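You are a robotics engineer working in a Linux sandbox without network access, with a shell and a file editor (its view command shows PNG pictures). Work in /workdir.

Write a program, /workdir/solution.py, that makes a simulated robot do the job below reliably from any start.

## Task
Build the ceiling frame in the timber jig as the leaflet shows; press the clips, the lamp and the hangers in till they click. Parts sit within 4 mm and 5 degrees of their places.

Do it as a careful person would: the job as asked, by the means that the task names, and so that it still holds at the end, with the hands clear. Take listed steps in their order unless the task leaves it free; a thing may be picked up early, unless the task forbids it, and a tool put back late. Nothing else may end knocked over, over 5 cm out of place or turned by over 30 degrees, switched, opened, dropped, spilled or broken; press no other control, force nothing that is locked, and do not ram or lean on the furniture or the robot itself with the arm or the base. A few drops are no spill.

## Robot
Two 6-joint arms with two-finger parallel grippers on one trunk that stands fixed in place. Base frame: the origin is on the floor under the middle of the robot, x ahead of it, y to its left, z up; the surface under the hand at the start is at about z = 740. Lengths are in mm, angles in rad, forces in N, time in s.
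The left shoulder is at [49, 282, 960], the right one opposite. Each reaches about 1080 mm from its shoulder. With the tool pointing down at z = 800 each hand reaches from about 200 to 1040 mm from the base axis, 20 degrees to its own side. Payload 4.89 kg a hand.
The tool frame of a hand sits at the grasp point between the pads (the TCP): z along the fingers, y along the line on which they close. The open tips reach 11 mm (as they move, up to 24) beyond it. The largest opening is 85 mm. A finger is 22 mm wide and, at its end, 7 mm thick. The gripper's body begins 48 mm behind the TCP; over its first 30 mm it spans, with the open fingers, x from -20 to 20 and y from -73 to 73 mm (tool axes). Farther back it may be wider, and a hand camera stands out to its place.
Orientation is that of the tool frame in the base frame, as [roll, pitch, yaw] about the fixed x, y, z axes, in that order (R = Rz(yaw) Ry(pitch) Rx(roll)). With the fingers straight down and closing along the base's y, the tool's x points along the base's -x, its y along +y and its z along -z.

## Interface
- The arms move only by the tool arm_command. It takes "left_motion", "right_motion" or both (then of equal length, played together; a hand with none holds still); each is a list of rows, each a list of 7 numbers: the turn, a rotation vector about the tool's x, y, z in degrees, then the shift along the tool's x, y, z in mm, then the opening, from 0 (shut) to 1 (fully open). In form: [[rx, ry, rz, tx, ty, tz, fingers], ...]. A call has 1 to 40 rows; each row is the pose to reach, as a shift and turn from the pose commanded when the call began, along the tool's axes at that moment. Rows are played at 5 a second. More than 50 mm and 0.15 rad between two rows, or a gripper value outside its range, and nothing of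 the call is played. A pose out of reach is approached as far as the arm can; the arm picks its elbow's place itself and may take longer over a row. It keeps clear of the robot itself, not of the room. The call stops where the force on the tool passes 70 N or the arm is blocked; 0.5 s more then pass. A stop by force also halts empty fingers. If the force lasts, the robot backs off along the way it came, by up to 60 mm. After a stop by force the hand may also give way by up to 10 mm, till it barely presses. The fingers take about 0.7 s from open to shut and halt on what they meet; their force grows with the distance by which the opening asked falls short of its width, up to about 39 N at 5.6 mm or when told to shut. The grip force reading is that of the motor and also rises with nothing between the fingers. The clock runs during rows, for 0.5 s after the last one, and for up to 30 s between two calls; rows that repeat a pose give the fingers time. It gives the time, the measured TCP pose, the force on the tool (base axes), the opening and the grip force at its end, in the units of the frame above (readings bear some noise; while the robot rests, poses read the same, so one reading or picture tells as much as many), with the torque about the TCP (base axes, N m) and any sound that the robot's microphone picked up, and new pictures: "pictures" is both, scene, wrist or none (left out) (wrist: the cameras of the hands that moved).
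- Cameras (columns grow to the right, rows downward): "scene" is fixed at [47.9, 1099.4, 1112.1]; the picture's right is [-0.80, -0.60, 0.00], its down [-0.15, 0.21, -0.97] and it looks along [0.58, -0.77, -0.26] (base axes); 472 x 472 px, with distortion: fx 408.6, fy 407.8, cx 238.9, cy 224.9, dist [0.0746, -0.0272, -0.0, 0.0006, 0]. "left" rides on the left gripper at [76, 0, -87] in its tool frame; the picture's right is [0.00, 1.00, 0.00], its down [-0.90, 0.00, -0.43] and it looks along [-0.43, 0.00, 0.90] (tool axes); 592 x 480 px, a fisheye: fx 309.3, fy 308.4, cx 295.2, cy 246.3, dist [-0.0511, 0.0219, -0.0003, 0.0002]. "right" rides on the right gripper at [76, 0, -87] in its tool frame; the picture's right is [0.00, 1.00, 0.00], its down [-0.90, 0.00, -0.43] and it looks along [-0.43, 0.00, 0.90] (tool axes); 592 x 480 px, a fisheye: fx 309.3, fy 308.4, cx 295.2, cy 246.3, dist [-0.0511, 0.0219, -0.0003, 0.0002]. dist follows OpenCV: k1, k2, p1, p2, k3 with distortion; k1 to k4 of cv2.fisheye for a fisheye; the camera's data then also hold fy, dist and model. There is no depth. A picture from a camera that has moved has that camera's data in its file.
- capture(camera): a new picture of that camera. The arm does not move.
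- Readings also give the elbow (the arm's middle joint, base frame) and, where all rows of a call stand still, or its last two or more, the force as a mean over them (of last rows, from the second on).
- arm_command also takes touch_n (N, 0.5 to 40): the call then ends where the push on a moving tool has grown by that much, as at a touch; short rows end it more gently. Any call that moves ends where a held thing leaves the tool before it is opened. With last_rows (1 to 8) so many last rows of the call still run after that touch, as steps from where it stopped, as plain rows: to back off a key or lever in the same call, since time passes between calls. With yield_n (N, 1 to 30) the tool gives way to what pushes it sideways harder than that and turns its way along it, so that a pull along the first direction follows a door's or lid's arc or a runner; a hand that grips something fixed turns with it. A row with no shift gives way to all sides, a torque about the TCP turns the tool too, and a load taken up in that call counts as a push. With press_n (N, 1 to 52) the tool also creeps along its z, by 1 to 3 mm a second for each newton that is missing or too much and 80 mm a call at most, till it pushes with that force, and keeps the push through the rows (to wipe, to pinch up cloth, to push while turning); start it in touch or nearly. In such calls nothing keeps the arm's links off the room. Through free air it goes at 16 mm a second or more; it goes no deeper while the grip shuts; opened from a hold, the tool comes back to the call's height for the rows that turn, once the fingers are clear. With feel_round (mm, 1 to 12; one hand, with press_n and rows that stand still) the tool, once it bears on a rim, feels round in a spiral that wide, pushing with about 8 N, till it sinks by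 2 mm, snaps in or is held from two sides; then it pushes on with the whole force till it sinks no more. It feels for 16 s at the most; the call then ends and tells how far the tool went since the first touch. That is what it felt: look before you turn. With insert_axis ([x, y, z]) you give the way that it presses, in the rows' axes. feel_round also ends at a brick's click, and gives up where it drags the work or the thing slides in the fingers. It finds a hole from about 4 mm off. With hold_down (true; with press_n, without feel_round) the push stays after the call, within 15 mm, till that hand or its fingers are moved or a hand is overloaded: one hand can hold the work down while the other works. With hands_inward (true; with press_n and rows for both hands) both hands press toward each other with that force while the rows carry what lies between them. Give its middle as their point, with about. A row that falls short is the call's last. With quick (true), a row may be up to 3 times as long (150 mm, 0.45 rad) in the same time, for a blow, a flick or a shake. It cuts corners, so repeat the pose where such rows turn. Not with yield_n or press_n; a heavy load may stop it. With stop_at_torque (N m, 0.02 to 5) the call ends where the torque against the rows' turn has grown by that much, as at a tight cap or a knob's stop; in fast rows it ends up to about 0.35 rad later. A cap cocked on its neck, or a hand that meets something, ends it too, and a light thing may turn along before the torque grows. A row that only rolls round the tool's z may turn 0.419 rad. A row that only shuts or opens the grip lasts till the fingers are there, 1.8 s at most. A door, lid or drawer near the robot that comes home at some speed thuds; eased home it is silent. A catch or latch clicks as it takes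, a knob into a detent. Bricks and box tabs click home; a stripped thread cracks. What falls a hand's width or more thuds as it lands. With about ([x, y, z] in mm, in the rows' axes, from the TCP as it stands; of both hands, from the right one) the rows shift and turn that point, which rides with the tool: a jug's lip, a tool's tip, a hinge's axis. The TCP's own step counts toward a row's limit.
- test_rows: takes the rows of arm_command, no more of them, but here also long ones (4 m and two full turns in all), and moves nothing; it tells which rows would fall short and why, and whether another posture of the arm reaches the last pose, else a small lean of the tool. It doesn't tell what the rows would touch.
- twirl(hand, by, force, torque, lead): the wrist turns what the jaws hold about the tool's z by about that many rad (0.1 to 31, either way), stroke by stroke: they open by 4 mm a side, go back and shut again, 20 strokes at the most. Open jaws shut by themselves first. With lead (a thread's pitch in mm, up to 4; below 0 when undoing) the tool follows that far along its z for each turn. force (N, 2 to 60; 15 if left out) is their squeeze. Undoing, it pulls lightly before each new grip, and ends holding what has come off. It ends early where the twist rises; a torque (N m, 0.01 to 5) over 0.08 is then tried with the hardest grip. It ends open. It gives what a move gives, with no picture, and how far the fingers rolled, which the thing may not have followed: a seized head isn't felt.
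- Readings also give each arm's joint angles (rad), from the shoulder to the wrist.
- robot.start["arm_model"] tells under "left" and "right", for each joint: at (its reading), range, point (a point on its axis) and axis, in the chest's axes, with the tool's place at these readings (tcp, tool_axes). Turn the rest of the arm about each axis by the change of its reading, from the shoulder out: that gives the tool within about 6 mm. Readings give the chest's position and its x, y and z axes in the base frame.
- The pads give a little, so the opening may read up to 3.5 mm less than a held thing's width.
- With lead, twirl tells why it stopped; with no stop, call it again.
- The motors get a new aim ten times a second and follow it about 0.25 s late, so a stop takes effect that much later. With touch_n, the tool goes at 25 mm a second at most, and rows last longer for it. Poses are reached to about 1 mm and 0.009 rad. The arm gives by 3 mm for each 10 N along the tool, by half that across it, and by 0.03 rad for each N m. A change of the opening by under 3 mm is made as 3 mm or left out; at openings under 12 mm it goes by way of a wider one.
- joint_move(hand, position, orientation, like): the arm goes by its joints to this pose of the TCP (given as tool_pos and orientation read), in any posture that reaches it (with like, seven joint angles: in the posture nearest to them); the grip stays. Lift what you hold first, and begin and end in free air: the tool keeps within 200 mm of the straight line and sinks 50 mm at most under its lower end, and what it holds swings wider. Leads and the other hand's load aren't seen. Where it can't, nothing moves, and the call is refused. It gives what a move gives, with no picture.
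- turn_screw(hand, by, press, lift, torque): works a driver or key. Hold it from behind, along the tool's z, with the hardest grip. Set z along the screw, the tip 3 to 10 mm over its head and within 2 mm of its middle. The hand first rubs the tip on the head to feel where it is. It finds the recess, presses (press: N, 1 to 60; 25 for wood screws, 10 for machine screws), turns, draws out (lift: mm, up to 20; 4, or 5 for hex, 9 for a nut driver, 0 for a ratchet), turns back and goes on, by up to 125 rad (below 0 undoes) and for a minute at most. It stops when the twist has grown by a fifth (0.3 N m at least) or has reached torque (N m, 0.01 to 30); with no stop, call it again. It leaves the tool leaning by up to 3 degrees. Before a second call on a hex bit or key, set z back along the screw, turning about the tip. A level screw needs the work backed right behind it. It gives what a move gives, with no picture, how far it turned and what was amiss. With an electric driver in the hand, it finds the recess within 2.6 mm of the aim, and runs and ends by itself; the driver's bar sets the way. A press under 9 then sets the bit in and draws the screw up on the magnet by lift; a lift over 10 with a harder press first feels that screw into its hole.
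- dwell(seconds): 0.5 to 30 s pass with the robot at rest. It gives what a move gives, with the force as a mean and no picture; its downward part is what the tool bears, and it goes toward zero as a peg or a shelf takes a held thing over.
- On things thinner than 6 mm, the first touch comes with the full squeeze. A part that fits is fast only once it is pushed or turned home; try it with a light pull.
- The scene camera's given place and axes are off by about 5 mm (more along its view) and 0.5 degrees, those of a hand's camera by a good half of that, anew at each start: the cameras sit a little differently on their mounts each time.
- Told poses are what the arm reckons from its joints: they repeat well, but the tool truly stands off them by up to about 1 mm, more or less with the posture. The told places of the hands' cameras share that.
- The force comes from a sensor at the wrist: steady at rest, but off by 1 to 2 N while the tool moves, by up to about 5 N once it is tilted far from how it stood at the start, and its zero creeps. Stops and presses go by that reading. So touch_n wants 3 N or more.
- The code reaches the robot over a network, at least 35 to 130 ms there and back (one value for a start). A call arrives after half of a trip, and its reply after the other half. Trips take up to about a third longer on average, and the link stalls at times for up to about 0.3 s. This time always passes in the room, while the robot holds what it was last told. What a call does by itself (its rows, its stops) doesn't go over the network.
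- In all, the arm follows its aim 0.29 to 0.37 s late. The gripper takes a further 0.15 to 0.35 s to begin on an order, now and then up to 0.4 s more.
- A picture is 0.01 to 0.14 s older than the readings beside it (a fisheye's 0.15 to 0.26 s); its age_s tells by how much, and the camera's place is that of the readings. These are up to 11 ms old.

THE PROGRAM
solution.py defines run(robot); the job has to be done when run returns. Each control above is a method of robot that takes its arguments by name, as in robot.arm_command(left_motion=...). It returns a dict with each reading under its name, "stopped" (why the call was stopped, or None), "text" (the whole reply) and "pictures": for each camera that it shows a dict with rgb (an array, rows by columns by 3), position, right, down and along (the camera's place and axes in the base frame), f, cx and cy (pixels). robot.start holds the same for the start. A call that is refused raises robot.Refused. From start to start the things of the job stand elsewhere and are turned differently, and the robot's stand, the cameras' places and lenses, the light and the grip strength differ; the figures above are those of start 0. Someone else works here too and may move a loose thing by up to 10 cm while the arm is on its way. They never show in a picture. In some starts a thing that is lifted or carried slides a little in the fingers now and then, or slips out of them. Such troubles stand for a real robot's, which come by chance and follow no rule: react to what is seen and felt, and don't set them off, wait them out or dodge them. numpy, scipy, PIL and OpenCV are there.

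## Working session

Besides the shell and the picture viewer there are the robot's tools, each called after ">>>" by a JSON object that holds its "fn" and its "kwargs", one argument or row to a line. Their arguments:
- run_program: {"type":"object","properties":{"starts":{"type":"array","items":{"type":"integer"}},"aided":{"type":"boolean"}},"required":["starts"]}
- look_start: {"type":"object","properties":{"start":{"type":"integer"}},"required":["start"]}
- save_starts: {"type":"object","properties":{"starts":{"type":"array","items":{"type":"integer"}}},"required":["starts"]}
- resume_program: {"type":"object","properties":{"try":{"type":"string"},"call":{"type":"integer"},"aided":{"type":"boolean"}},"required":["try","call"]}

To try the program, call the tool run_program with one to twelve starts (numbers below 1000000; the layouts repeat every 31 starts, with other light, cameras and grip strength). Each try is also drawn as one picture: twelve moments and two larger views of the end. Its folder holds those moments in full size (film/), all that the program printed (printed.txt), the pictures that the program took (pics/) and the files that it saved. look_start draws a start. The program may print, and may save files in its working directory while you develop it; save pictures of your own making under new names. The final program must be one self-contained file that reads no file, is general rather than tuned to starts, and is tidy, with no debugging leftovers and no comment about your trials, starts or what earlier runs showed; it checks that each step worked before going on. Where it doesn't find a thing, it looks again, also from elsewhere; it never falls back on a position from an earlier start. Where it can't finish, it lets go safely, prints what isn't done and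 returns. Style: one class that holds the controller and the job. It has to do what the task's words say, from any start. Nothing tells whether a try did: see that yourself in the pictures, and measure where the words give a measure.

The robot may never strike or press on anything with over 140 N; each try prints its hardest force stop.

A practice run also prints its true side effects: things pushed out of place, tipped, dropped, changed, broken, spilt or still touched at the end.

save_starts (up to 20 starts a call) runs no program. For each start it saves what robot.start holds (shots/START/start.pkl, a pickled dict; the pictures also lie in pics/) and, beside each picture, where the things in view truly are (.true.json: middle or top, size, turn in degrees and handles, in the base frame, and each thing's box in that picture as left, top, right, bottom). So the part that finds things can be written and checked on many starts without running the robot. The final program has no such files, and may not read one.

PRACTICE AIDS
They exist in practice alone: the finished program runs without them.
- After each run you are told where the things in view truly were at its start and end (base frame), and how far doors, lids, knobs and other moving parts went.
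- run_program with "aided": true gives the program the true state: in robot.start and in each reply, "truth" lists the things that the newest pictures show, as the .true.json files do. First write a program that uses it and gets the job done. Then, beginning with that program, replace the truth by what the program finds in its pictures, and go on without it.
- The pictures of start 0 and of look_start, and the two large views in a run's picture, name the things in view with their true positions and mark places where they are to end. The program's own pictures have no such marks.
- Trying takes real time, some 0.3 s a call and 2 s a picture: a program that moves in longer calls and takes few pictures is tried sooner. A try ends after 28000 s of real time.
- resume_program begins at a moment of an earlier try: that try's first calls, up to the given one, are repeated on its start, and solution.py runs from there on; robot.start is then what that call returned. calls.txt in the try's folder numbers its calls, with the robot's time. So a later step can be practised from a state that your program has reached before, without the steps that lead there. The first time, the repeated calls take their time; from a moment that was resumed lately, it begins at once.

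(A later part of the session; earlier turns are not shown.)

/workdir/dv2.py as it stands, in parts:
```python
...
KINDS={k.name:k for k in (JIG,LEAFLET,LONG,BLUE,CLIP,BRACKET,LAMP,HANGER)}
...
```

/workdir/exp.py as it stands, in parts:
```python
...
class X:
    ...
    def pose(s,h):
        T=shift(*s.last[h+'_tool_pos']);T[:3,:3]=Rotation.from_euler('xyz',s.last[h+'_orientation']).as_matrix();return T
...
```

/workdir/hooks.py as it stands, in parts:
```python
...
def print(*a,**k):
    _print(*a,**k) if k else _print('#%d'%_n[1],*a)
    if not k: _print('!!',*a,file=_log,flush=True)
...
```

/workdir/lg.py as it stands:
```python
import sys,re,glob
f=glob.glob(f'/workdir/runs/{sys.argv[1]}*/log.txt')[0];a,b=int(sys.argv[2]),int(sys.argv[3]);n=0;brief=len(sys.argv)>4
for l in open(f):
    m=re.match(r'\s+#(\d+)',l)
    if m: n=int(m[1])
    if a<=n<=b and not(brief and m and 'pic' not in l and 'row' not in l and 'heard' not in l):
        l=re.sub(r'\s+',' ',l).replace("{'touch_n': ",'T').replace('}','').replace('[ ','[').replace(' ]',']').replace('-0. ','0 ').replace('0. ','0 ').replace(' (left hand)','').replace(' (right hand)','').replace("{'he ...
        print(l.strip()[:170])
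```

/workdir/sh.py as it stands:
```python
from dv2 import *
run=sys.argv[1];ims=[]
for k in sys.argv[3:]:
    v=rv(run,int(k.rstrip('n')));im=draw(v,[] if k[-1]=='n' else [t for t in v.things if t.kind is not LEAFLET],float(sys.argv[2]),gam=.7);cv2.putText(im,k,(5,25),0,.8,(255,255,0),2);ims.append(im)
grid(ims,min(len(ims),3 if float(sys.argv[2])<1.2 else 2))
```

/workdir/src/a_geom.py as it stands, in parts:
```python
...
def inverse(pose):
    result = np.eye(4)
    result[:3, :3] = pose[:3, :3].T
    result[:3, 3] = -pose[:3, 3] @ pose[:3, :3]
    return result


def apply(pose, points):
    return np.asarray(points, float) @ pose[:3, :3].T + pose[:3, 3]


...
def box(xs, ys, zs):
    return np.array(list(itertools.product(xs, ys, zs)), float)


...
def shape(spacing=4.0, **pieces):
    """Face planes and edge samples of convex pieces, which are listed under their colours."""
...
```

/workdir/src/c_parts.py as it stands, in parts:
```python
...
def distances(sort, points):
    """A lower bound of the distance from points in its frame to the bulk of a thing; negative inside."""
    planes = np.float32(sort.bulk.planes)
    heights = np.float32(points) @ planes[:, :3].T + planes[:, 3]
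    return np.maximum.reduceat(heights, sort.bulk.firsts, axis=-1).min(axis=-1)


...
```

```bash
cd /workdir; diff runs/020_start124/solution.py runs/021_start132/solution.py | cut -c1-200 | head -120; python lg.py 021_start133 193 206 | cut -c1-200;  python lg.py 021_start132 200 211 | cut -c1-200
```

```text
280c280
<     return kind("leaflet", body, [body.corners], [AS_BUILT], yaws=(-135, -44), berth=8.0, doubt=242)
---
>     return kind("leaflet", body, [body.corners], [AS_BUILT], yaws=(-135, -44), berth=8.0, doubt=22)
841a842,857
> def centre_leaflet(leaflet, views):
>     """Slide the leaflet along its length to where paper fills the foot of its face; its print misleads a fit."""
>     along, height = np.meshgrid(np.arange(-520, 521, CELL), np.arange(CELL, 100, CELL))
>     points = apply(leaflet.pose, np.dstack([along, 0.464 * height - 96, height]))
>     paper = total = 0
>     for view in views:
>         local = apply(inverse(eye(view)), points)
>         pixels = project(view, local)
>         weights = sample(view.free, pixels) * (400 / np.linalg.norm(local, axis=2)) ** 2
>         paper += (weights * sample(view.shades, pixels)[..., SHADES.index("paper")]).sum(axis=0)
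>         total += weights.sum(axis=0)
>     length = np.ptp(LEAFLET.body.corners[:, 0])
>     filled = ndimage.uniform_filter1d(paper / (total + 1e-3), round(length / CELL), mode="constant")
>     leaflet.pose = leaflet.pose @ shift(along[0, filled.argmax()])
> 
> 
848c864,867
<         if not any(overlaps(thing, other) for other in known + [other for other in fitted if sort is LEAFLET]):
---
>         if not any(overlaps(thing, other) for other in known):
>             for _ in range(2 if sort is LEAFLET else 0):
>                 centre_leaflet(thing, views)
>                 fit([thing], best_views(thing, views, 4), known, level_spread(sort, 14))
852c871
<             if seen.edges > least and thing.score > 0.76 * least:
---
>             if seen.edges > least and thing.score > 0.76 * least and beyond(top, centre(thing)) < 0:
1669c1688
< _wrap('survey',lambda s,r:_w('   survey',[(t.kind.name[:4],*map(int,centre(t)[:2].round()),round(float(getattr(t,'score',0)),2)) for t in s.things if t.place is None],*[np.array2string(c.mount,preci
---
> _wrap('survey',lambda s,r:_w('   survey',np.round(centre(s.things[1])),round(np.degrees(np.arctan2(*s.things[1].pose[1::-1,0]))),[(t.kind.name[:4],*map(int,centre(t)[:2].round()),round(float(getattr
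#193 t419 r 1 [730.2 195.5 827.4] F [0.8 0.9 1.4] w 53.9
#194 t420 r 2 [729.9 196.6 882.] F [0.4 0.7 0.7] w 53.9
#195 t422 r 2 [729.9 196.6 881.8] F [0.3 0.7 0.6] w 53.9
#196 pic 47
fit jig [-0.3 0.2 0 0 0 0.1] e0.71 c0.47 sh0.96
fit spot l [1.7 0.1 0 0 0 -0.] e0.72 c0.75 sh0.87
* seated [1.7 0.1 0 0 0 -0.] 0.72
== ceiling hanger direct right cost 4.9 from [888.6 -303.3 756.] to [735.4 125.2 792.3] tilt 45,45
#197 t432 r 33 [897.3 -293.4 822.] F [0.2 1. 1.2] w 56.8
#198 pic 48
* close [1.9 -0.8 1.3 0.1 0 -0.] 0.85 1.0
#199 t433 r 1 [897.1 -293.4 811.2] F [0.6 1.1 0.9] w 56.8
#200 t436 r 5 T6 [896.9 -293. 766.4] F [0.6 0.8 1.4] w 56.8
#201 t437 r 1 [897.2 -293.4 766.4] F [1. 0.5 1.5] w 31.9
#202 t439 r 2 [897.6 -293.1 816.1] F [0.7 1.1 -0.1] w 31.9
#203 pic 49
inhand [-0.1 0 0 0.1 0.4 -0.1] e0.92
HELD true [-16.9 -0.1 -2.6] mine [-17.8 0.1 -2.6] tilt 90 90 yaw 77.0 53
#204 t441 r 36 [885.7 -266.6 878.1] F [0.8 0.6 1.1] w 0.0 row 6: the held thing left the tool
!! ceiling hanger: the part slipped out of the fingers; looking again
#205 t442 r 1 [885.5 -266.2 878.1] F [0.7 0.9 1.2] w 9.9
#206 t444 r 2 [879.8 -262.5 932.6] F [0.7 1.3 0.5] w 9.9
#200 pic 47
fit jig [0.1 -0.1 0.7 0 -0.1 -0.] e0.67 c0.40 sh0.93
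fit spot l [0.4 -0.2 0 0 0 0.] e0.74 c0.80 sh0.86
* seated [0.4 -0.2 0 0 0 0.] 0.74
== ceiling hanger direct left cost 4.9 from [1007.2 513.5 756.] to [835.9 124.8 792.3] tilt 45,45
#201 t418 r 25 [398.8 -618.4 1062.2] F [0 -0.5 0.4] w 54.1
#202 t426 l 38 [1018. 503.8 820.5] F [0 1.8 1.2] w 56.4
#203 t427 l 1 [1019.2 505.1 821.8] F [-0.4 0.9 0.9] w 56.4
#204 pic 48
* close [0 0.5 2. -0.2 0 0.] 0.86 0.99
#205 t428 l 1 [1016.6 505.2 811.] F [-0.3 2.1 0.2] w 56.4
#206 t431 l 5 T6 [1016.3 505.3 766.5] F [0.3 1.7 0.9] w 56.4
#207 t433 l 1 [1016.3 505.4 766.6] F [1.1 1.7 1.7] w 32.0
#208 t434 l 2 [1016.7 505.3 815.8] F [0.5 1.2 -0.9] w 32.0
#209 pic 49
inhand [0.2 -0.2 -0.2 -0.1 0.2 0.2] e0.94
HELD true [-17.2 0.4 -3.4] mine [-17.4 -0.3 -2.6] tilt 90 90 yaw 53.0 -39
#210 t440 l 35 [913.1 298.2 878.] F [0.7 1.4 -0.2] w 0.0 row 20: the held thing left the tool
!! ceiling hanger: the part slipped out of the fingers; looking again
#211 t441 l 1 [913. 298.2 878.1] F [1.2 1.7 0.] w 9.9
```

```bash
cd /workdir; for r in runs/018* runs/019* runs/020* runs/021*; do echo $r; awk '/^== ceiling/{h=1; print "   ",$0} /^== [^c]/{h=0} h&&/HELD/&&!s{print "        ",$0;s=1} /^==/{s=0} /slipped/&&h{print "        SLIP"}' $r/log.txt | sed 's/ceiling hanger//; s/  */ /g; s/mine.*tilt/tilt/' | cut -c1-130 | paste -s -d' ' | sed 's/ == /\n   /g'; done 2>/dev/null | cut -c1-170 | head -130
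```

```text
runs/018_start105

runs/018_start110

   direct right cost 4.9 from [ 647.2 -224.2 756. ] to [684.8 74.3 792.3] tilt 45,45  HELD true [-17.6 0.1 -2.8] tilt 90 90 yaw 176.0 141 
   RELAY left cost 7.1 from [949.4 618.6 756. ] to [ 530.1 -150. 756. ] tilt 0,0  HELD true [-25.8 -0. 14.7] tilt 90 90 yaw -64.0 69 
   direct right cost 4.9 from [ 590. -150. 756.] to [685.2 224.3 792.3] tilt 45,45  HELD true [-17.3 -0.7 -3. ] tilt 90 91 yaw 143.0 154
runs/018_start111

   direct left cost 6.7 from [1002.5 309.5 756. ] to [785.6 -74.8 792.3] tilt 30,60  HELD true [22.7 0. 1.5] tilt 90 89 yaw -8.0 -123 
   RELAY right cost 19.7 from [1025.3 -309.3 756. ] to [598.1 269.9 756. ] tilt 15,15  HELD true [12.6 -0.3 15.1] tilt 90 90 yaw 100.0 -107 
   direct left cost 4.8 from [650. 240. 756.] to [785.4 75.2 792.3] tilt 45,45  HELD true [-17.1 0.1 -2.8] tilt 90 90 yaw 85.0 148
runs/018_start113

   RELAY left cost 9.4 from [1023.5 574.9 756. ] to [ 658.1 -120.1 756. ] tilt 30,30  HELD true [-13.6 0.3 26.3] tilt 90 89 yaw -128.0 -57 
   direct right cost 4.9 from [ 710. -150. 756.] to [785.3 74.4 792.3] tilt 45,45  HELD true [-17.1 -0.3 -2.5] tilt 90 90 yaw -75.0 87 
   RELAY right cost 12.7 from [923.6 -23.7 756. ] to [ 658.1 -120.1 756. ] tilt 15,15  HELD true [25. -0.1 8.1] tilt 90 90 yaw -159.0 106 
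   direct right cost 4.9 from [ 710. -150. 756.] to [785.6 224.4 792.3] tilt 45,45  HELD true [-17.5 0.4 -2.8] tilt 90 91 yaw -82.0 137
runs/018_start116

   direct left cost 5.0 from [898.6 674.6 756. ] to [784. 75.3 792.3] tilt 45,45  HELD true [-16.4 0. -2. ] tilt 90 91 yaw -20.0 -42  SLIP 
   direct left cost 5.0 from [808.3 407.3 756. ] to [784. 75.3 792.3] tilt 45,45  HELD true [-15.5 -0.6 -0.5] tilt 90 90 yaw -57.0 78 
   RELAY right cost 10.8 from [879.2 -37.5 756. ] to [680.1 -98.1 756. ] tilt 0,0  HELD true [-12.4 0. 15.5] tilt 90 90 yaw 1.0 -99 
   direct right cost 5.0 from [ 710. -150. 756.] to [783.6 225.3 792.3] tilt 45,45  HELD true [-17.3 -0.2 -2.3] tilt 90 90 yaw 130.0 173
runs/018_start152

   RELAY left cost 9.4 from [1081.9 581.3 756. ] to [739.9 -38.1 756. ] tilt 30,30  HELD true [-15.4 -1.5 27.3] tilt 90 89 yaw -167.0 26 
   direct right cost 4.9 from [710. -90. 756.] to [784. 125. 792.3] tilt 45,45  HELD true [-16.4 0.9 -1.6] tilt 90 90 yaw 59.0 32 
   RELAY right cost 26.4 from [1035.9 -220.2 756. ] to [650. 29.9 756. ] tilt 21,21  HELD true [-10.3 0.2 16.9] tilt 90 90 yaw 130.0 -41 
   direct left cost 4.9 from [650. -30. 756.] to [784.4 275. 792.3] tilt 45,45 
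   direct right cost 5.2 from [732.3 -67. 756. ] to [784.4 275. 792.3] tilt 45,45  HELD true [18.5 -0.8 -3. ] tilt 90 88 yaw 5.0 -91
runs/019_start105

   RELAY right cost 7.0 from [ 918.6 -197.9 756. ] to [ 590.1 -240. 756. ] tilt 0,0  HELD true [-26.3 0.2 13.4] tilt 90 90 yaw -28.0 125 
   direct right cost 4.8 from [ 650. -240. 756.] to [736.4 -24.8 792.3] tilt 45,45  HELD true [-17. -0.1 -1.2] tilt 90 91 yaw -146.0 157 
   RELAY left cost 7.3 from [1021.2 387.2 756. ] to [ 598.1 -210.1 756. ] tilt 15,15 
   RELAY left cost 7.5 from [1029. 384.8 756. ] to [ 598.1 -210.1 756. ] tilt 15,15  HELD true [-23. -0.1 20.2] tilt 90 89 yaw -157.0 51 
   direct right cost 4.9 from [ 650. -240. 756.] to [736.5 125.2 792.3] tilt 45,45  HELD true [-16. -0.3 -1.9] tilt 90 90 yaw 81.0 146
runs/019_start115

   direct right cost 7.6 from [1069.5 -247. 756. ] to [784.3 76.5 792.3] tilt 45,45  HELD true [19. -1.3 0.8] tilt 90 90 yaw 81.0 57 
   RELAY left cost 7.6 from [1053.4 344.8 756. ] to [ 658.1 -270.1 756. ] tilt 15,15  HELD true [-24.7 0.1 21.5] tilt 90 90 yaw 5.0 -2 
   direct right cost 4.9 from [ 710. -300. 756.] to [784.4 -73.5 792.3] tilt 45,45  HELD true [-18.2 -0.7 -3.2] tilt 90 90 yaw 177.0 -130
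runs/019_start117

   direct left cost 5.0 from [854.2 474.2 756. ] to [785.9 73.8 792.3] tilt 45,45  HELD true [-17.7 0.1 -1.9] tilt 90 90 yaw 3.0 119 
   direct right cost 5.1 from [1019.2 -141.4 756. ] to [786.4 223.8 792.3] tilt 45,45  HELD true [16.8 0.2 -1.9] tilt 90 89 yaw -84.0 160
runs/019_start118

   direct right cost 4.9 from [ 883.5 -395. 756. ] to [836.7 25.2 792.3] tilt 45,45  HELD true [-15.9 -0.1 -1.5] tilt 90 90 yaw 7.0 146 
   direct left cost 5.6 from [975.9 314.8 756. ] to [836.5 175.2 792.3] tilt 45,45  HELD true [-20. -0.5 -0.3] tilt 90 90 yaw -107.0 -101
runs/019_start119

   direct right cost 5.0 from [ 968.8 -172.6 756. ] to [733.8 225.6 792.3] tilt 45,45  HELD true [17.1 0.4 -2.3] tilt 90 89 yaw 40.0 -154 
   RELAY left cost 7.3 from [986.5 542.4 756. ] to [ 590.1 -150. 756. ] tilt 15,15  HELD true [-25.3 -0.3 20.3] tilt 90 90 yaw 66.0 35 
   direct right cost 4.9 from [ 650. -150. 756.] to [734. 75.6 792.3] tilt 45,45  HELD true [-16.8 0.3 -3.2] tilt 90 90 yaw 170.0 110
runs/019_start94

   direct left cost 4.9 from [608.8 638.1 756. ] to [685.1 26.1 792.3] tilt 45,45  HELD true [-17.5 -0.6 -3.6] tilt 90 90 yaw 61.0 153 
   direct right cost 5.0 from [ 837.6 -145. 756. ] to [684.6 176.1 792.3] tilt 45,45  HELD true [-17.1 0.1 -3. ] tilt 90 90 yaw 52.0 27
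runs/020_start124

   direct left cost 5.0 from [604.4 325.9 756. ] to [585.4 24.4 792.3] tilt 45,45 
   direct left cost 6.5 from [680.3 314.6 756. ] to [585.4 24.4 792.3] tilt 30,60  HELD true [22.2 0.3 6. ] tilt 90 91 yaw 133.0 141 
   direct right cost 6.7 from [ 811.9 -113.3 756. ] to [585.4 174.4 792.3] tilt 30,60  HELD true [19.7 -1. 2.3] tilt 90 91 yaw 134.0 160
runs/020_start126

   direct left cost 6.4 from [1039.7 385.5 756. ] to [785.7 25. 792.3] tilt 45,45  HELD true [16.9 0.2 -2.2] tilt 90 89 yaw 49.0 -171 
   RELAY right cost 19.8 from [1016.6 -257.2 756. ] to [ 658.1 -389.9 756. ] tilt 15,15  HELD true [11.8 -0.6 14.8] tilt 90 90 yaw 76.0 -99 
   direct right cost 4.9 from [ 710. -360. 756.] to [785.8 175. 792.3] tilt 45,45  HELD true [-17.8 -0.7 -2.4] tilt 90 90 yaw -121.0 -21
runs/020_start128

   direct right cost 5.0 from [ 959.5 -424.8 756. ] to [834.6 25.8 792.3] tilt 45,45  HELD true [-16.1 0.1 -1.7] tilt 90 90 yaw -48.0 3 
   direct left cost 5.1 from [1049. 537.9 756. ] to [834.9 175.8 792.3] tilt 45,45  HELD true [-17.1 0.5 -3.1] tilt 90 90 yaw 43.0 -104
runs/020_start129

   direct left cost 5.9 from [830.6 573.2 756. ] to [635. 224.6 792.3] tilt 30,60  HELD true [21.2 -0.2 1.6] tilt 90 90 yaw 3.0 170 
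   RELAY left cost 10.2 from [816.8 120.1 756. ] to [ 508.1 -179.9 756. ] tilt 0,0  HELD true [12.7 0.6 14.8] tilt 90 90 yaw -110.0 52 
   direct right cost 4.9 from [ 560. -150. 756.] to [635. 74.6 792.3] tilt 45,45  HELD true [-16.1 0.1 -2.3] tilt 90 91 yaw -144.0 -143
runs/020_start130

   direct right cost 5.0 from [ 758.3 -214.8 756. ] to [735.7 74.9 792.3] tilt 45,45  HELD true [-18.4 -0.5 -5.2] tilt 90 90 yaw 140.0 -29 
   direct left cost 5.0 from [878.3 627.3 756. ] to [735.6 224.9 792.3] tilt 45,45  HELD true [-17.8 -0.1 -3.4] tilt 90 90 yaw 66.0 72
runs/020_start131

   direct left cost 4.9 from [871.8 292.8 756. ] to [685. -25.4 792.3] tilt 45,45  HELD true [-17.5 0.3 -2.5] tilt 90 90 yaw -78.0 -22 
   direct right cost 5.0 from [ 858.4 -249.7 756. ] to [685. 124.6 792.3] tilt 45,45  HELD true [-17.6 0.3 -2.9] tilt 90 90 yaw -85.0 25
runs/021_start132

   direct left cost 4.9 from [1007.2 513.5 756. ] to [835.9 124.8 792.3] tilt 45,45  HELD true [-17.2 0.4 -3.4] tilt 90 90 yaw 53.0 -39  SLIP 
   RELAY right cost 6.9 from [ 801. -359. 756.] to [ 740.1 -188.1 756. ] tilt 0,0  HELD true [-24.8 0.8 14.3] tilt 90 89 yaw -167.0 12 
   direct right cost 4.9 from [ 770. -240. 756.] to [835.9 -25.2 792.3] tilt 45,45  HELD true [-17.9 0.2 -2.6] tilt 90 90 yaw 106.0 46 
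   None 
   None
runs/021_start133

   direct right cost 4.9 from [ 888.6 -303.3 756. ] to [735.4 125.2 792.3] tilt 45,45  HELD true [-16.9 -0.1 -2.6] tilt 90 90 yaw 77.0 53  SLIP 
   direct right cost 5.0 from [ 909.8 -413. 756. ] to [735.4 125.2 792.3] tilt 45,45  HELD true [-16.4 -0.5 -2.5] tilt 90 90 yaw -145.0 -28 
   RELAY left cost 7.0 from [940.5 474. 756. ] to [598.1 -60.1 756. ] tilt 0,0  HELD true [-24.8 -0.4 15.6] tilt 90 89 yaw 68.0 -32 
   direct right cost 4.9 from [650. -90. 756.] to [735.3 275.2 792.3] tilt 45,45  HELD true [-17.3 0.5 -3.7] tilt 90 91 yaw -142.0 150
runs/021_start134

   direct left cost 5.1 from [986.7 463.6 756. ] to [785.5 -25.4 792.3] tilt 45,45  HELD true [-18.4 0.4 -3.7] tilt 90 91 yaw 21.0 -8  SLIP 
   direct left cost 6.9 from [886. 353.6 756. ] to [785.5 -25.4 792.3] tilt 30,60  HELD true [22.7 -0.3 5.4] tilt 90 90 yaw -147.0 106 
   RELAY right cost 9.5 from [1033.3 -135. 756. ] to [ 680.1 -188.1 756. ] tilt 30,30  HELD true [13.8 -1.1 26. ] tilt 90 90 yaw -2.0 13  SLIP 
   RELAY right cost 9.3 from [1017.4 -160. 756. ] to [ 680.1 -188.1 756. ] tilt 30,30 
   RELAY right cost 9.2 from [1064.5 -223.2 756. ] to [ 658.1 -210.1 756. ] tilt 30,30  HELD true [-13.4 1. 26.6] tilt 90 90 yaw -126.0 156 
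   direct right cost 4.9 from [ 710. -240. 756.] to [785.6 124.6 792.3] tilt 45,45  HELD true [-16.2 0. -2.2] tilt 90 90 yaw 89.0 124
runs/021_start135

   direct left cost 5.0 from [927. 652.7 756. ] to [785. 25. 792.3] tilt 45,45  HELD true [-16.3 0.1 -3.4] tilt 90 91 yaw 160.0 99 
   direct right cost 5.1 from [1037.3 -264.4 756. ] to [785.1 175. 792.3] tilt 45,45  HELD true [-18. -0.5 -3. ] tilt 90 91 yaw -162.0 47
runs/021_start137

   RELAY right cost 7.0 from [ 899.7 -254.4 756. ] to [ 590.1 -300. 756. ] tilt 0,0  HELD true [-25.8 -0.1 13.8] tilt 90 89 yaw -25.0 -58 
   direct right cost 4.9 from [ 650. -300. 756.] to [735.4 74.2 792.3] tilt 45,45  HELD true [-17.2 -0.4 -2.2] tilt 90 90 yaw -123.0 149 
   RELAY left cost 9.1 from [1046.1 391.6 756. ] to [ 598.1 -270.1 756. ] tilt 30,30  HELD true [-14.6 0.2 27.7] tilt 90 90 yaw 80.0 141 
   direct right cost 4.9 from [ 650. -300. 756.] to [735.3 -75.8 792.3] tilt 45,45  HELD true [-16.4 0.2 -1.5] tilt 90 90 yaw -123.0 108
runs/021_start143

   RELAY left cost 7.5 from [989.4 300.2 756. ] to [ 658.1 -210.1 756. ] tilt 15,15  HELD true [-23.8 0.2 21.3] tilt 90 89 yaw 20.0 -75  SLIP 
   direct right cost 4.9 from [ 697. -209.9 756. ] to [785.1 -25.4 792.3] tilt 45,45  HELD true [-16.4 0.1 -2.6] tilt 90 90 yaw 48.0 136 
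   RELAY right cost 28.4 from [981.8 32.3 756. ] to [710. 330. 740.] tilt 33,60  HELD true [ 8.2 -0.5 27.4] tilt 90 90 yaw 89.0 -164 
   direct left cost 3.0 from [710. 330. 799.9] to [785. 124.6 792.3] tilt 0,0 
   direct left cost 3.1 from [709.1 329.5 800.6] to [785. 124.6 792.3] tilt 1,0 
   direct left cost 3.1 from [709.1 329.6 800.8] to [785. 124.6 792.3] tilt 1,0 
   direct left cost 3.5 from [709.2 328.9 800.4] to [785. 124.6 792.3] tilt 1,0 
   direct left cost 3.4 from [709.3 329.1 800.2] to [785. 124.6 792.3] tilt 1,0 
   direct left cost 3.1 from [709.4 329.5 800.2] to [785. 124.6 792.3] tilt 0,0 
   direct left cost 3.7 from [709.4 329.3 800.2] to [785. 124.6 792.3] tilt 31,30  HELD true [-13.2 0.6 -9.4] tilt 0 0 yaw -178.0 2
```

```bash
cd /workdir; export OMP_NUM_THREADS=1 OPENBLAS_NUM_THREADS=1; cp -r src src_c8a; python sh.py 021_start132 1 50 51 52 63; cat src/a_geom.py; cat t14.py
```

```text
"""Builds the ceiling frame in its timber jig.

The hands' cameras survey the table, and models of the jig, the leaflet and the parts are fitted to the pictures. The
parts then go in one by one, in the leaflet's order: each is looked at from close by, gripped, measured in the fingers,
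aligned with the jig as the same picture shows it, lowered by touch and, where it snaps in, pressed till it clicks.
A part that one grasp can't seat is first set down on a free spot. One that was moved or has slipped is sought again.
"""
import contextlib
import functools
import itertools
from types import SimpleNamespace as Record

import cv2
import numpy as np
from scipy import ndimage
from scipy.spatial import ConvexHull, cKDTree
from scipy.spatial.transform import Rotation

UP = np.array([0.0, 0.0, 1.0])


# ---------------------------------------------------------------- poses (4 x 4 matrices, mm and degrees)

def shift(x=0.0, y=0.0, z=0.0):
    pose = np.eye(4)
    pose[:3, 3] = x, y, z
    return pose


def turn(axis, degrees):
    pose = np.eye(4)
    i, j = {"x": (1, 2), "y": (2, 0), "z": (0, 1)}[axis]
    c, s = np.cos(np.radians(degrees)), np.sin(np.radians(degrees))
    pose[i, i], pose[i, j], pose[j, i], pose[j, j] = c, -s, s, c
    return pose


def nudge(vector):
    """The pose of a shift and a rotation vector, given as six numbers."""
    pose = shift(*vector[:3])
    pose[:3, :3] = Rotation.from_rotvec(np.array(vector[3:], float), degrees=True).as_matrix()
    return pose


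def as_nudge(pose):
    return np.r_[pose[:3, 3], Rotation.from_matrix(pose[:3, :3]).as_rotvec(degrees=True)]


def inverse(pose):
    result = np.eye(4)
    result[:3, :3] = pose[:3, :3].T
    result[:3, 3] = -pose[:3, 3] @ pose[:3, :3]
    return result


def apply(pose, points):
    return np.asarray(points, float) @ pose[:3, :3].T + pose[:3, 3]


def unit(vectors):
    return vectors / (np.linalg.norm(vectors, axis=-1, keepdims=True) + 1e-12)


def apart(a, b):
    """Distance and angle between two poses."""
    step = as_nudge(inverse(a) @ b)
    return np.linalg.norm(step[:3]), np.linalg.norm(step[3:])


# ---------------------------------------------------------------- shapes made of convex pieces

def box(xs, ys, zs):
    return np.array(list(itertools.product(xs, ys, zs)), float)


def prism(axis, span, outline):
    """A convex outline drawn out along x, y or z."""
    return np.array([np.insert(np.array(p, float), "xyz".index(axis), s) for p in outline for s in span])


def barrel(rings, sides=20):
    """A body of revolution about z through (radius, height) rings."""
    angles = np.arange(sides) * 2 * np.pi / sides
    return np.array([(r * np.cos(a), r * np.sin(a), z) for r, z in rings for a in angles])


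def hoop(inner, outer, zs, sides=20):
    """The convex segments of a ring about z."""
    angles = np.arange(sides + 1) * 2 * np.pi / sides
    return [np.array([(r * np.cos(a), r * np.sin(a), z) for r in (inner, outer) for a in angles[k:k + 2] for z in zs])
            for k in range(sides)]


def mirrored(corners, axes):
    signs = itertools.product(*[(1, -1) if a in axes else (1,) for a in "xyz"])
    return [corners * s for s in signs]


def shape(spacing=4.0, **pieces):
    """Face planes and edge samples of convex pieces, which are listed under their colours."""
    planes, colours, firsts, edges, corners = [], [], [], [], []
    for colour, solids in pieces.items():
        for solid in solids:
            hull = ConvexHull(solid)
            faces = np.unique(hull.equations.round(6) + 0.0, axis=0)
            firsts.append(len(planes))
            planes.extend(faces)
            colours.extend([colour] * len(faces))
            corners.append(solid)
            on_face = np.abs(solid @ faces[:, :3].T + faces[:, 3]) < 1e-3
            for i, j in np.argwhere(np.triu(on_face.T.astype(int) @ on_face, 1) >= 2):
                a, b = solid[on_face[:, i] & on_face[:, j]][[0, -1]]
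                length = np.linalg.norm(b - a)
                if length > 2.5:
                    count = int(np.ceil(length / spacing))
                    edges.extend(np.r_[a + (b - a) * (k + 0.5) / count, (b - a) / length, faces[i, :3], faces[j, :3]]
                                 for k in range(count))
    edges = np.array(edges)
    return Record(planes=np.array(planes), colours=np.array(colours), firsts=np.array(firsts), pieces=corners,
                  owners=np.searchsorted(firsts, range(len(planes)), "right") - 1, corners=np.vstack(corners),
                  points=edges[:, :3], along=edges[:, 3:6], sides=(edges[:, 6:9], edges[:, 9:]))


def cast(body, origins, rays):
    """How far each ray runs till it meets the shape (inf if never), and the face that it meets."""
    normals = body.planes[:, :3].astype(np.float32)
    slope = rays.astype(np.float32) @ normals.T
    slope[slope == 0] = 1e-9
    reach = -(np.float32(origins) @ normals.T + np.float32(body.planes[:, 3])) / slope
    entries = np.where(slope < 0, reach, -np.inf)
    enter = np.maximum.reduceat(entries, body.firsts, axis=1)
    leave = np.minimum.reduceat(np.where(slope > 0, reach, np.inf), body.firsts, axis=1)
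    depths = np.where((enter < leave) & (enter > 0), enter, np.inf)
    return depths.min(axis=1), np.where(body.owners == depths.argmin(axis=1)[:, None], entries, -np.inf).argmax(axis=1)
from dv2 import *
exec(open('src/f_job.py').read())
import os
def layouts():
    L={}
    for f in glob.glob('v/found*.pkl'):
        th=[Record(kind=KINDS[n],pose=p,place=None) for n,p in pickle.load(open(f,'rb'))];J=th[0].pose
        if len(th)==14: L[int(f[7:-4])]=th,np.array([[-1,0,J[0,3]-216],[1,0,-J[0,3]-484],[0,1,-J[1,3]-650],[0,-1,J[1,3]-650]])
    for d in sorted(glob.glob('runs/01[3-9]_*')+glob.glob('runs/0[2-9]*')):
        f=sorted(glob.glob(d+'/state*.pkl'))
        if f and int(f[0][-7:-4])<40: st=pickle.load(open(f[0],'rb'));L[int(d.split('start')[1].split('_')[0])%31]=things_of(st),st['top']
    return L
def tilt(T): return round(np.degrees(np.arccos(-T[2,2].clip(-1,1))))
def builder(th,top):
    b=FrameBuilder.__new__(FrameBuilder);b.things,b.top,b.jig=th,top,th[0];return b
if __name__=='__main__':
  L=layouts();print({k.name[:6]:len(k.grasps) for k in KINDS.values()},'lacking',sorted(set(range(31))-set(L)))
  for s in sorted(L)[int(sys.argv[1])::2] if len(sys.argv)==2 else map(int,sys.argv[2:]):
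    b=builder(*L[s]);o=[];t0=time.time()
    for st in STEPS:
        n=0
        while b.open_places(st):
            p=b.choose(st,[]);n+=1
            if p is None or n>9:
                q=[t for t in b.things if t.kind is st.kind and t.place is None][0];o.append(st.kind.name[:3]+':FAIL'+str(centre(q).round()));q.place=b.open_places(st)[0];q.pose=b.jig.pose@q.place;continue
            if p.cost>10 or not p.direct: o.append(f'{st.kind.name[:2]}:{"" if p.direct else "R"}{p.hand[0]}{p.cost:.0f}/{tilt(p.part.pose@p.grasp.pose)},{tilt(p.end@p.grasp.pose)}'+('rod' if not p.grasp.firm else ''))
            p.part.pose=p.end
            if p.direct: p.part.place=inverse(b.jig.pose)@p.end
    print(s,'%.0fs'%(time.time()-t0),*o,flush=True)
```

View /workdir/v/a.png

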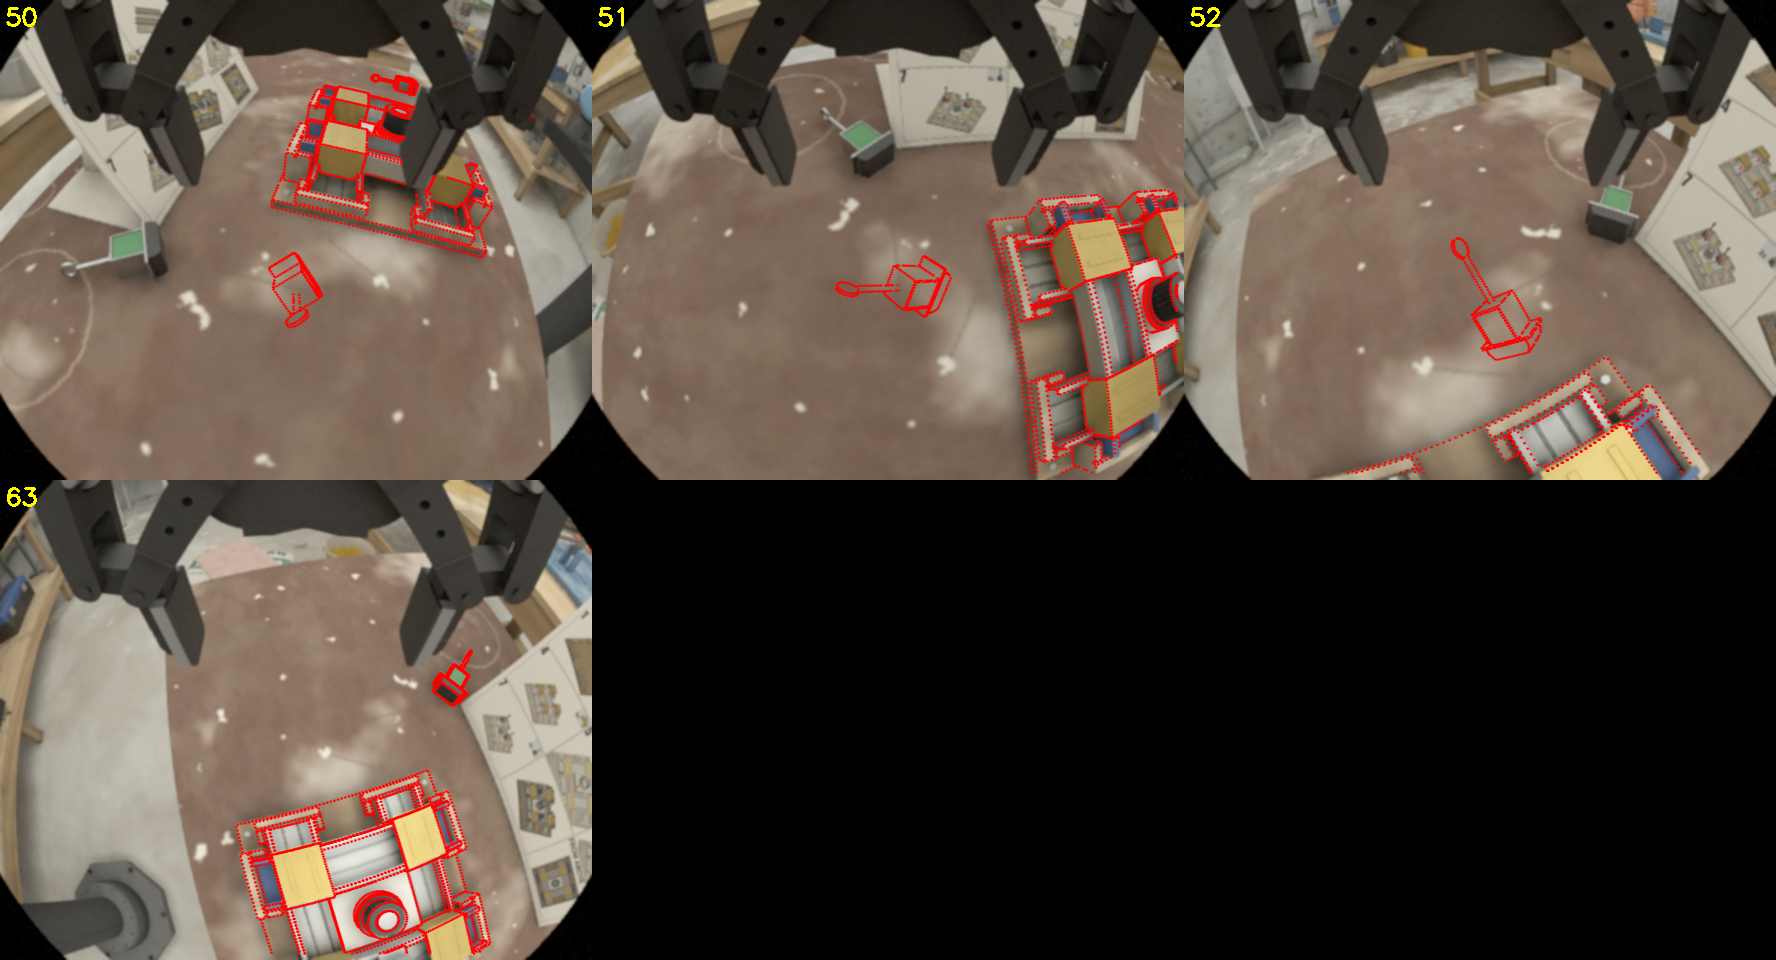

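```bash
cd /workdir; export OMP_NUM_THREADS=1 OPENBLAS_NUM_THREADS=1; grep -n "gripper_kind\|def beyond\|def rests_on_table\|def centre\|def loose_thing" -A3 src/d_vision.py | head -70
python - <<'EOF'
from dv2 import *
print({k.name[:6]:len(k.grasps) for k in KINDS.values()})
# which grasps have the part's points inside the palm (begins 48 behind TCP)?
for k in KINDS.values():
    bad=[]
    for g in k.grasps:
        P=apply(inverse(g.pose),k.body.points)
        palm=shape(10,black=[box((-20,20),(-30,30),(-130,-48))])
        d=distances(Record(bulk=palm),P).min()
        if d<2: bad.append((g.width,tuple(g.pose[:3,3].round()),round(np.degrees(np.arccos(-g.pose[2,2]))),round(float(d),1)))
    print(k.name,len(bad),bad[:12])
EOF
```

```text
86:    view.gripper = [Record(kind=gripper_kind(round(opening + 0.5)), pose=tool)]
87-    return view
88-
89-
--
92:def loose_thing(sort, pose):
93-    """A thing that has no place in the jig yet."""
94-    return Record(kind=sort, pose=pose, place=None, clicked=False)
95-
--
97:def centre(thing):
98-    return apply(thing.pose, thing.kind.middle)
99-
100-
--
107:def rests_on_table(thing):
108-    return any(np.allclose(thing.pose[2], rest[2], atol=0.01) for rest in thing.kind.rests)
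109-
110-
--
467:def beyond(top, points):
468-    """How far points lie outside the table's outline."""
469-    return (np.asarray(points)[..., :2] @ top[:, :2].T + top[:, 2]).max(axis=-1)
470-
--
477:def centre_leaflet(leaflet, views):
478-    """Slide the leaflet along its length to where paper fills the foot of its face; its print misleads a fit."""
479-    along, height = np.meshgrid(np.arange(-520, 521, CELL), np.arange(CELL, 100, CELL))
480-    points = apply(leaflet.pose, np.dstack([along, 0.464 * height - 96, height]))
{'jig': 0, 'leafle': 0, 'long c': 462, 'blue-e': 468, 'cross ': 308, 'lamp b': 144, 'spot l': 360, 'ceilin': 1096}
jig 0 []
leaflet 0 []
long channel 0 []
blue-ended channel 0 []
cross clip 0 []
lamp bracket 0 []
spot lamp 0 []
ceiling hanger 8 [(32, (np.float64(4.0), np.float64(0.0), np.float64(57.0)), 0, -15.2), (32, (np.float64(-3.0), np.float64(0.0), np.float64(55.0)), 30, 1.5), (32, (np.float64(4.0), np.float64(-0.0), np.float64(57.0)), 0, -15.2), (32, (np.float64(-3.0), np.float64(0.0), np.float64(55.0)), 30, 1.5), (32, (np.float64(-4.0), np.float64(0.0), np.float64(57.0)), 0, -15.2), (32, (np.float64(3.0), np.float64(0.0), np.float64(55.0)), 30, 1.5), (32, (np.float64(-4.0), np.float64(-0.0), np.float64(57.0)), 0, -15.2), (32, (np.float64(3.0), np.float64(-0.0), np.float64(55.0)), 30, 1.5)]
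```

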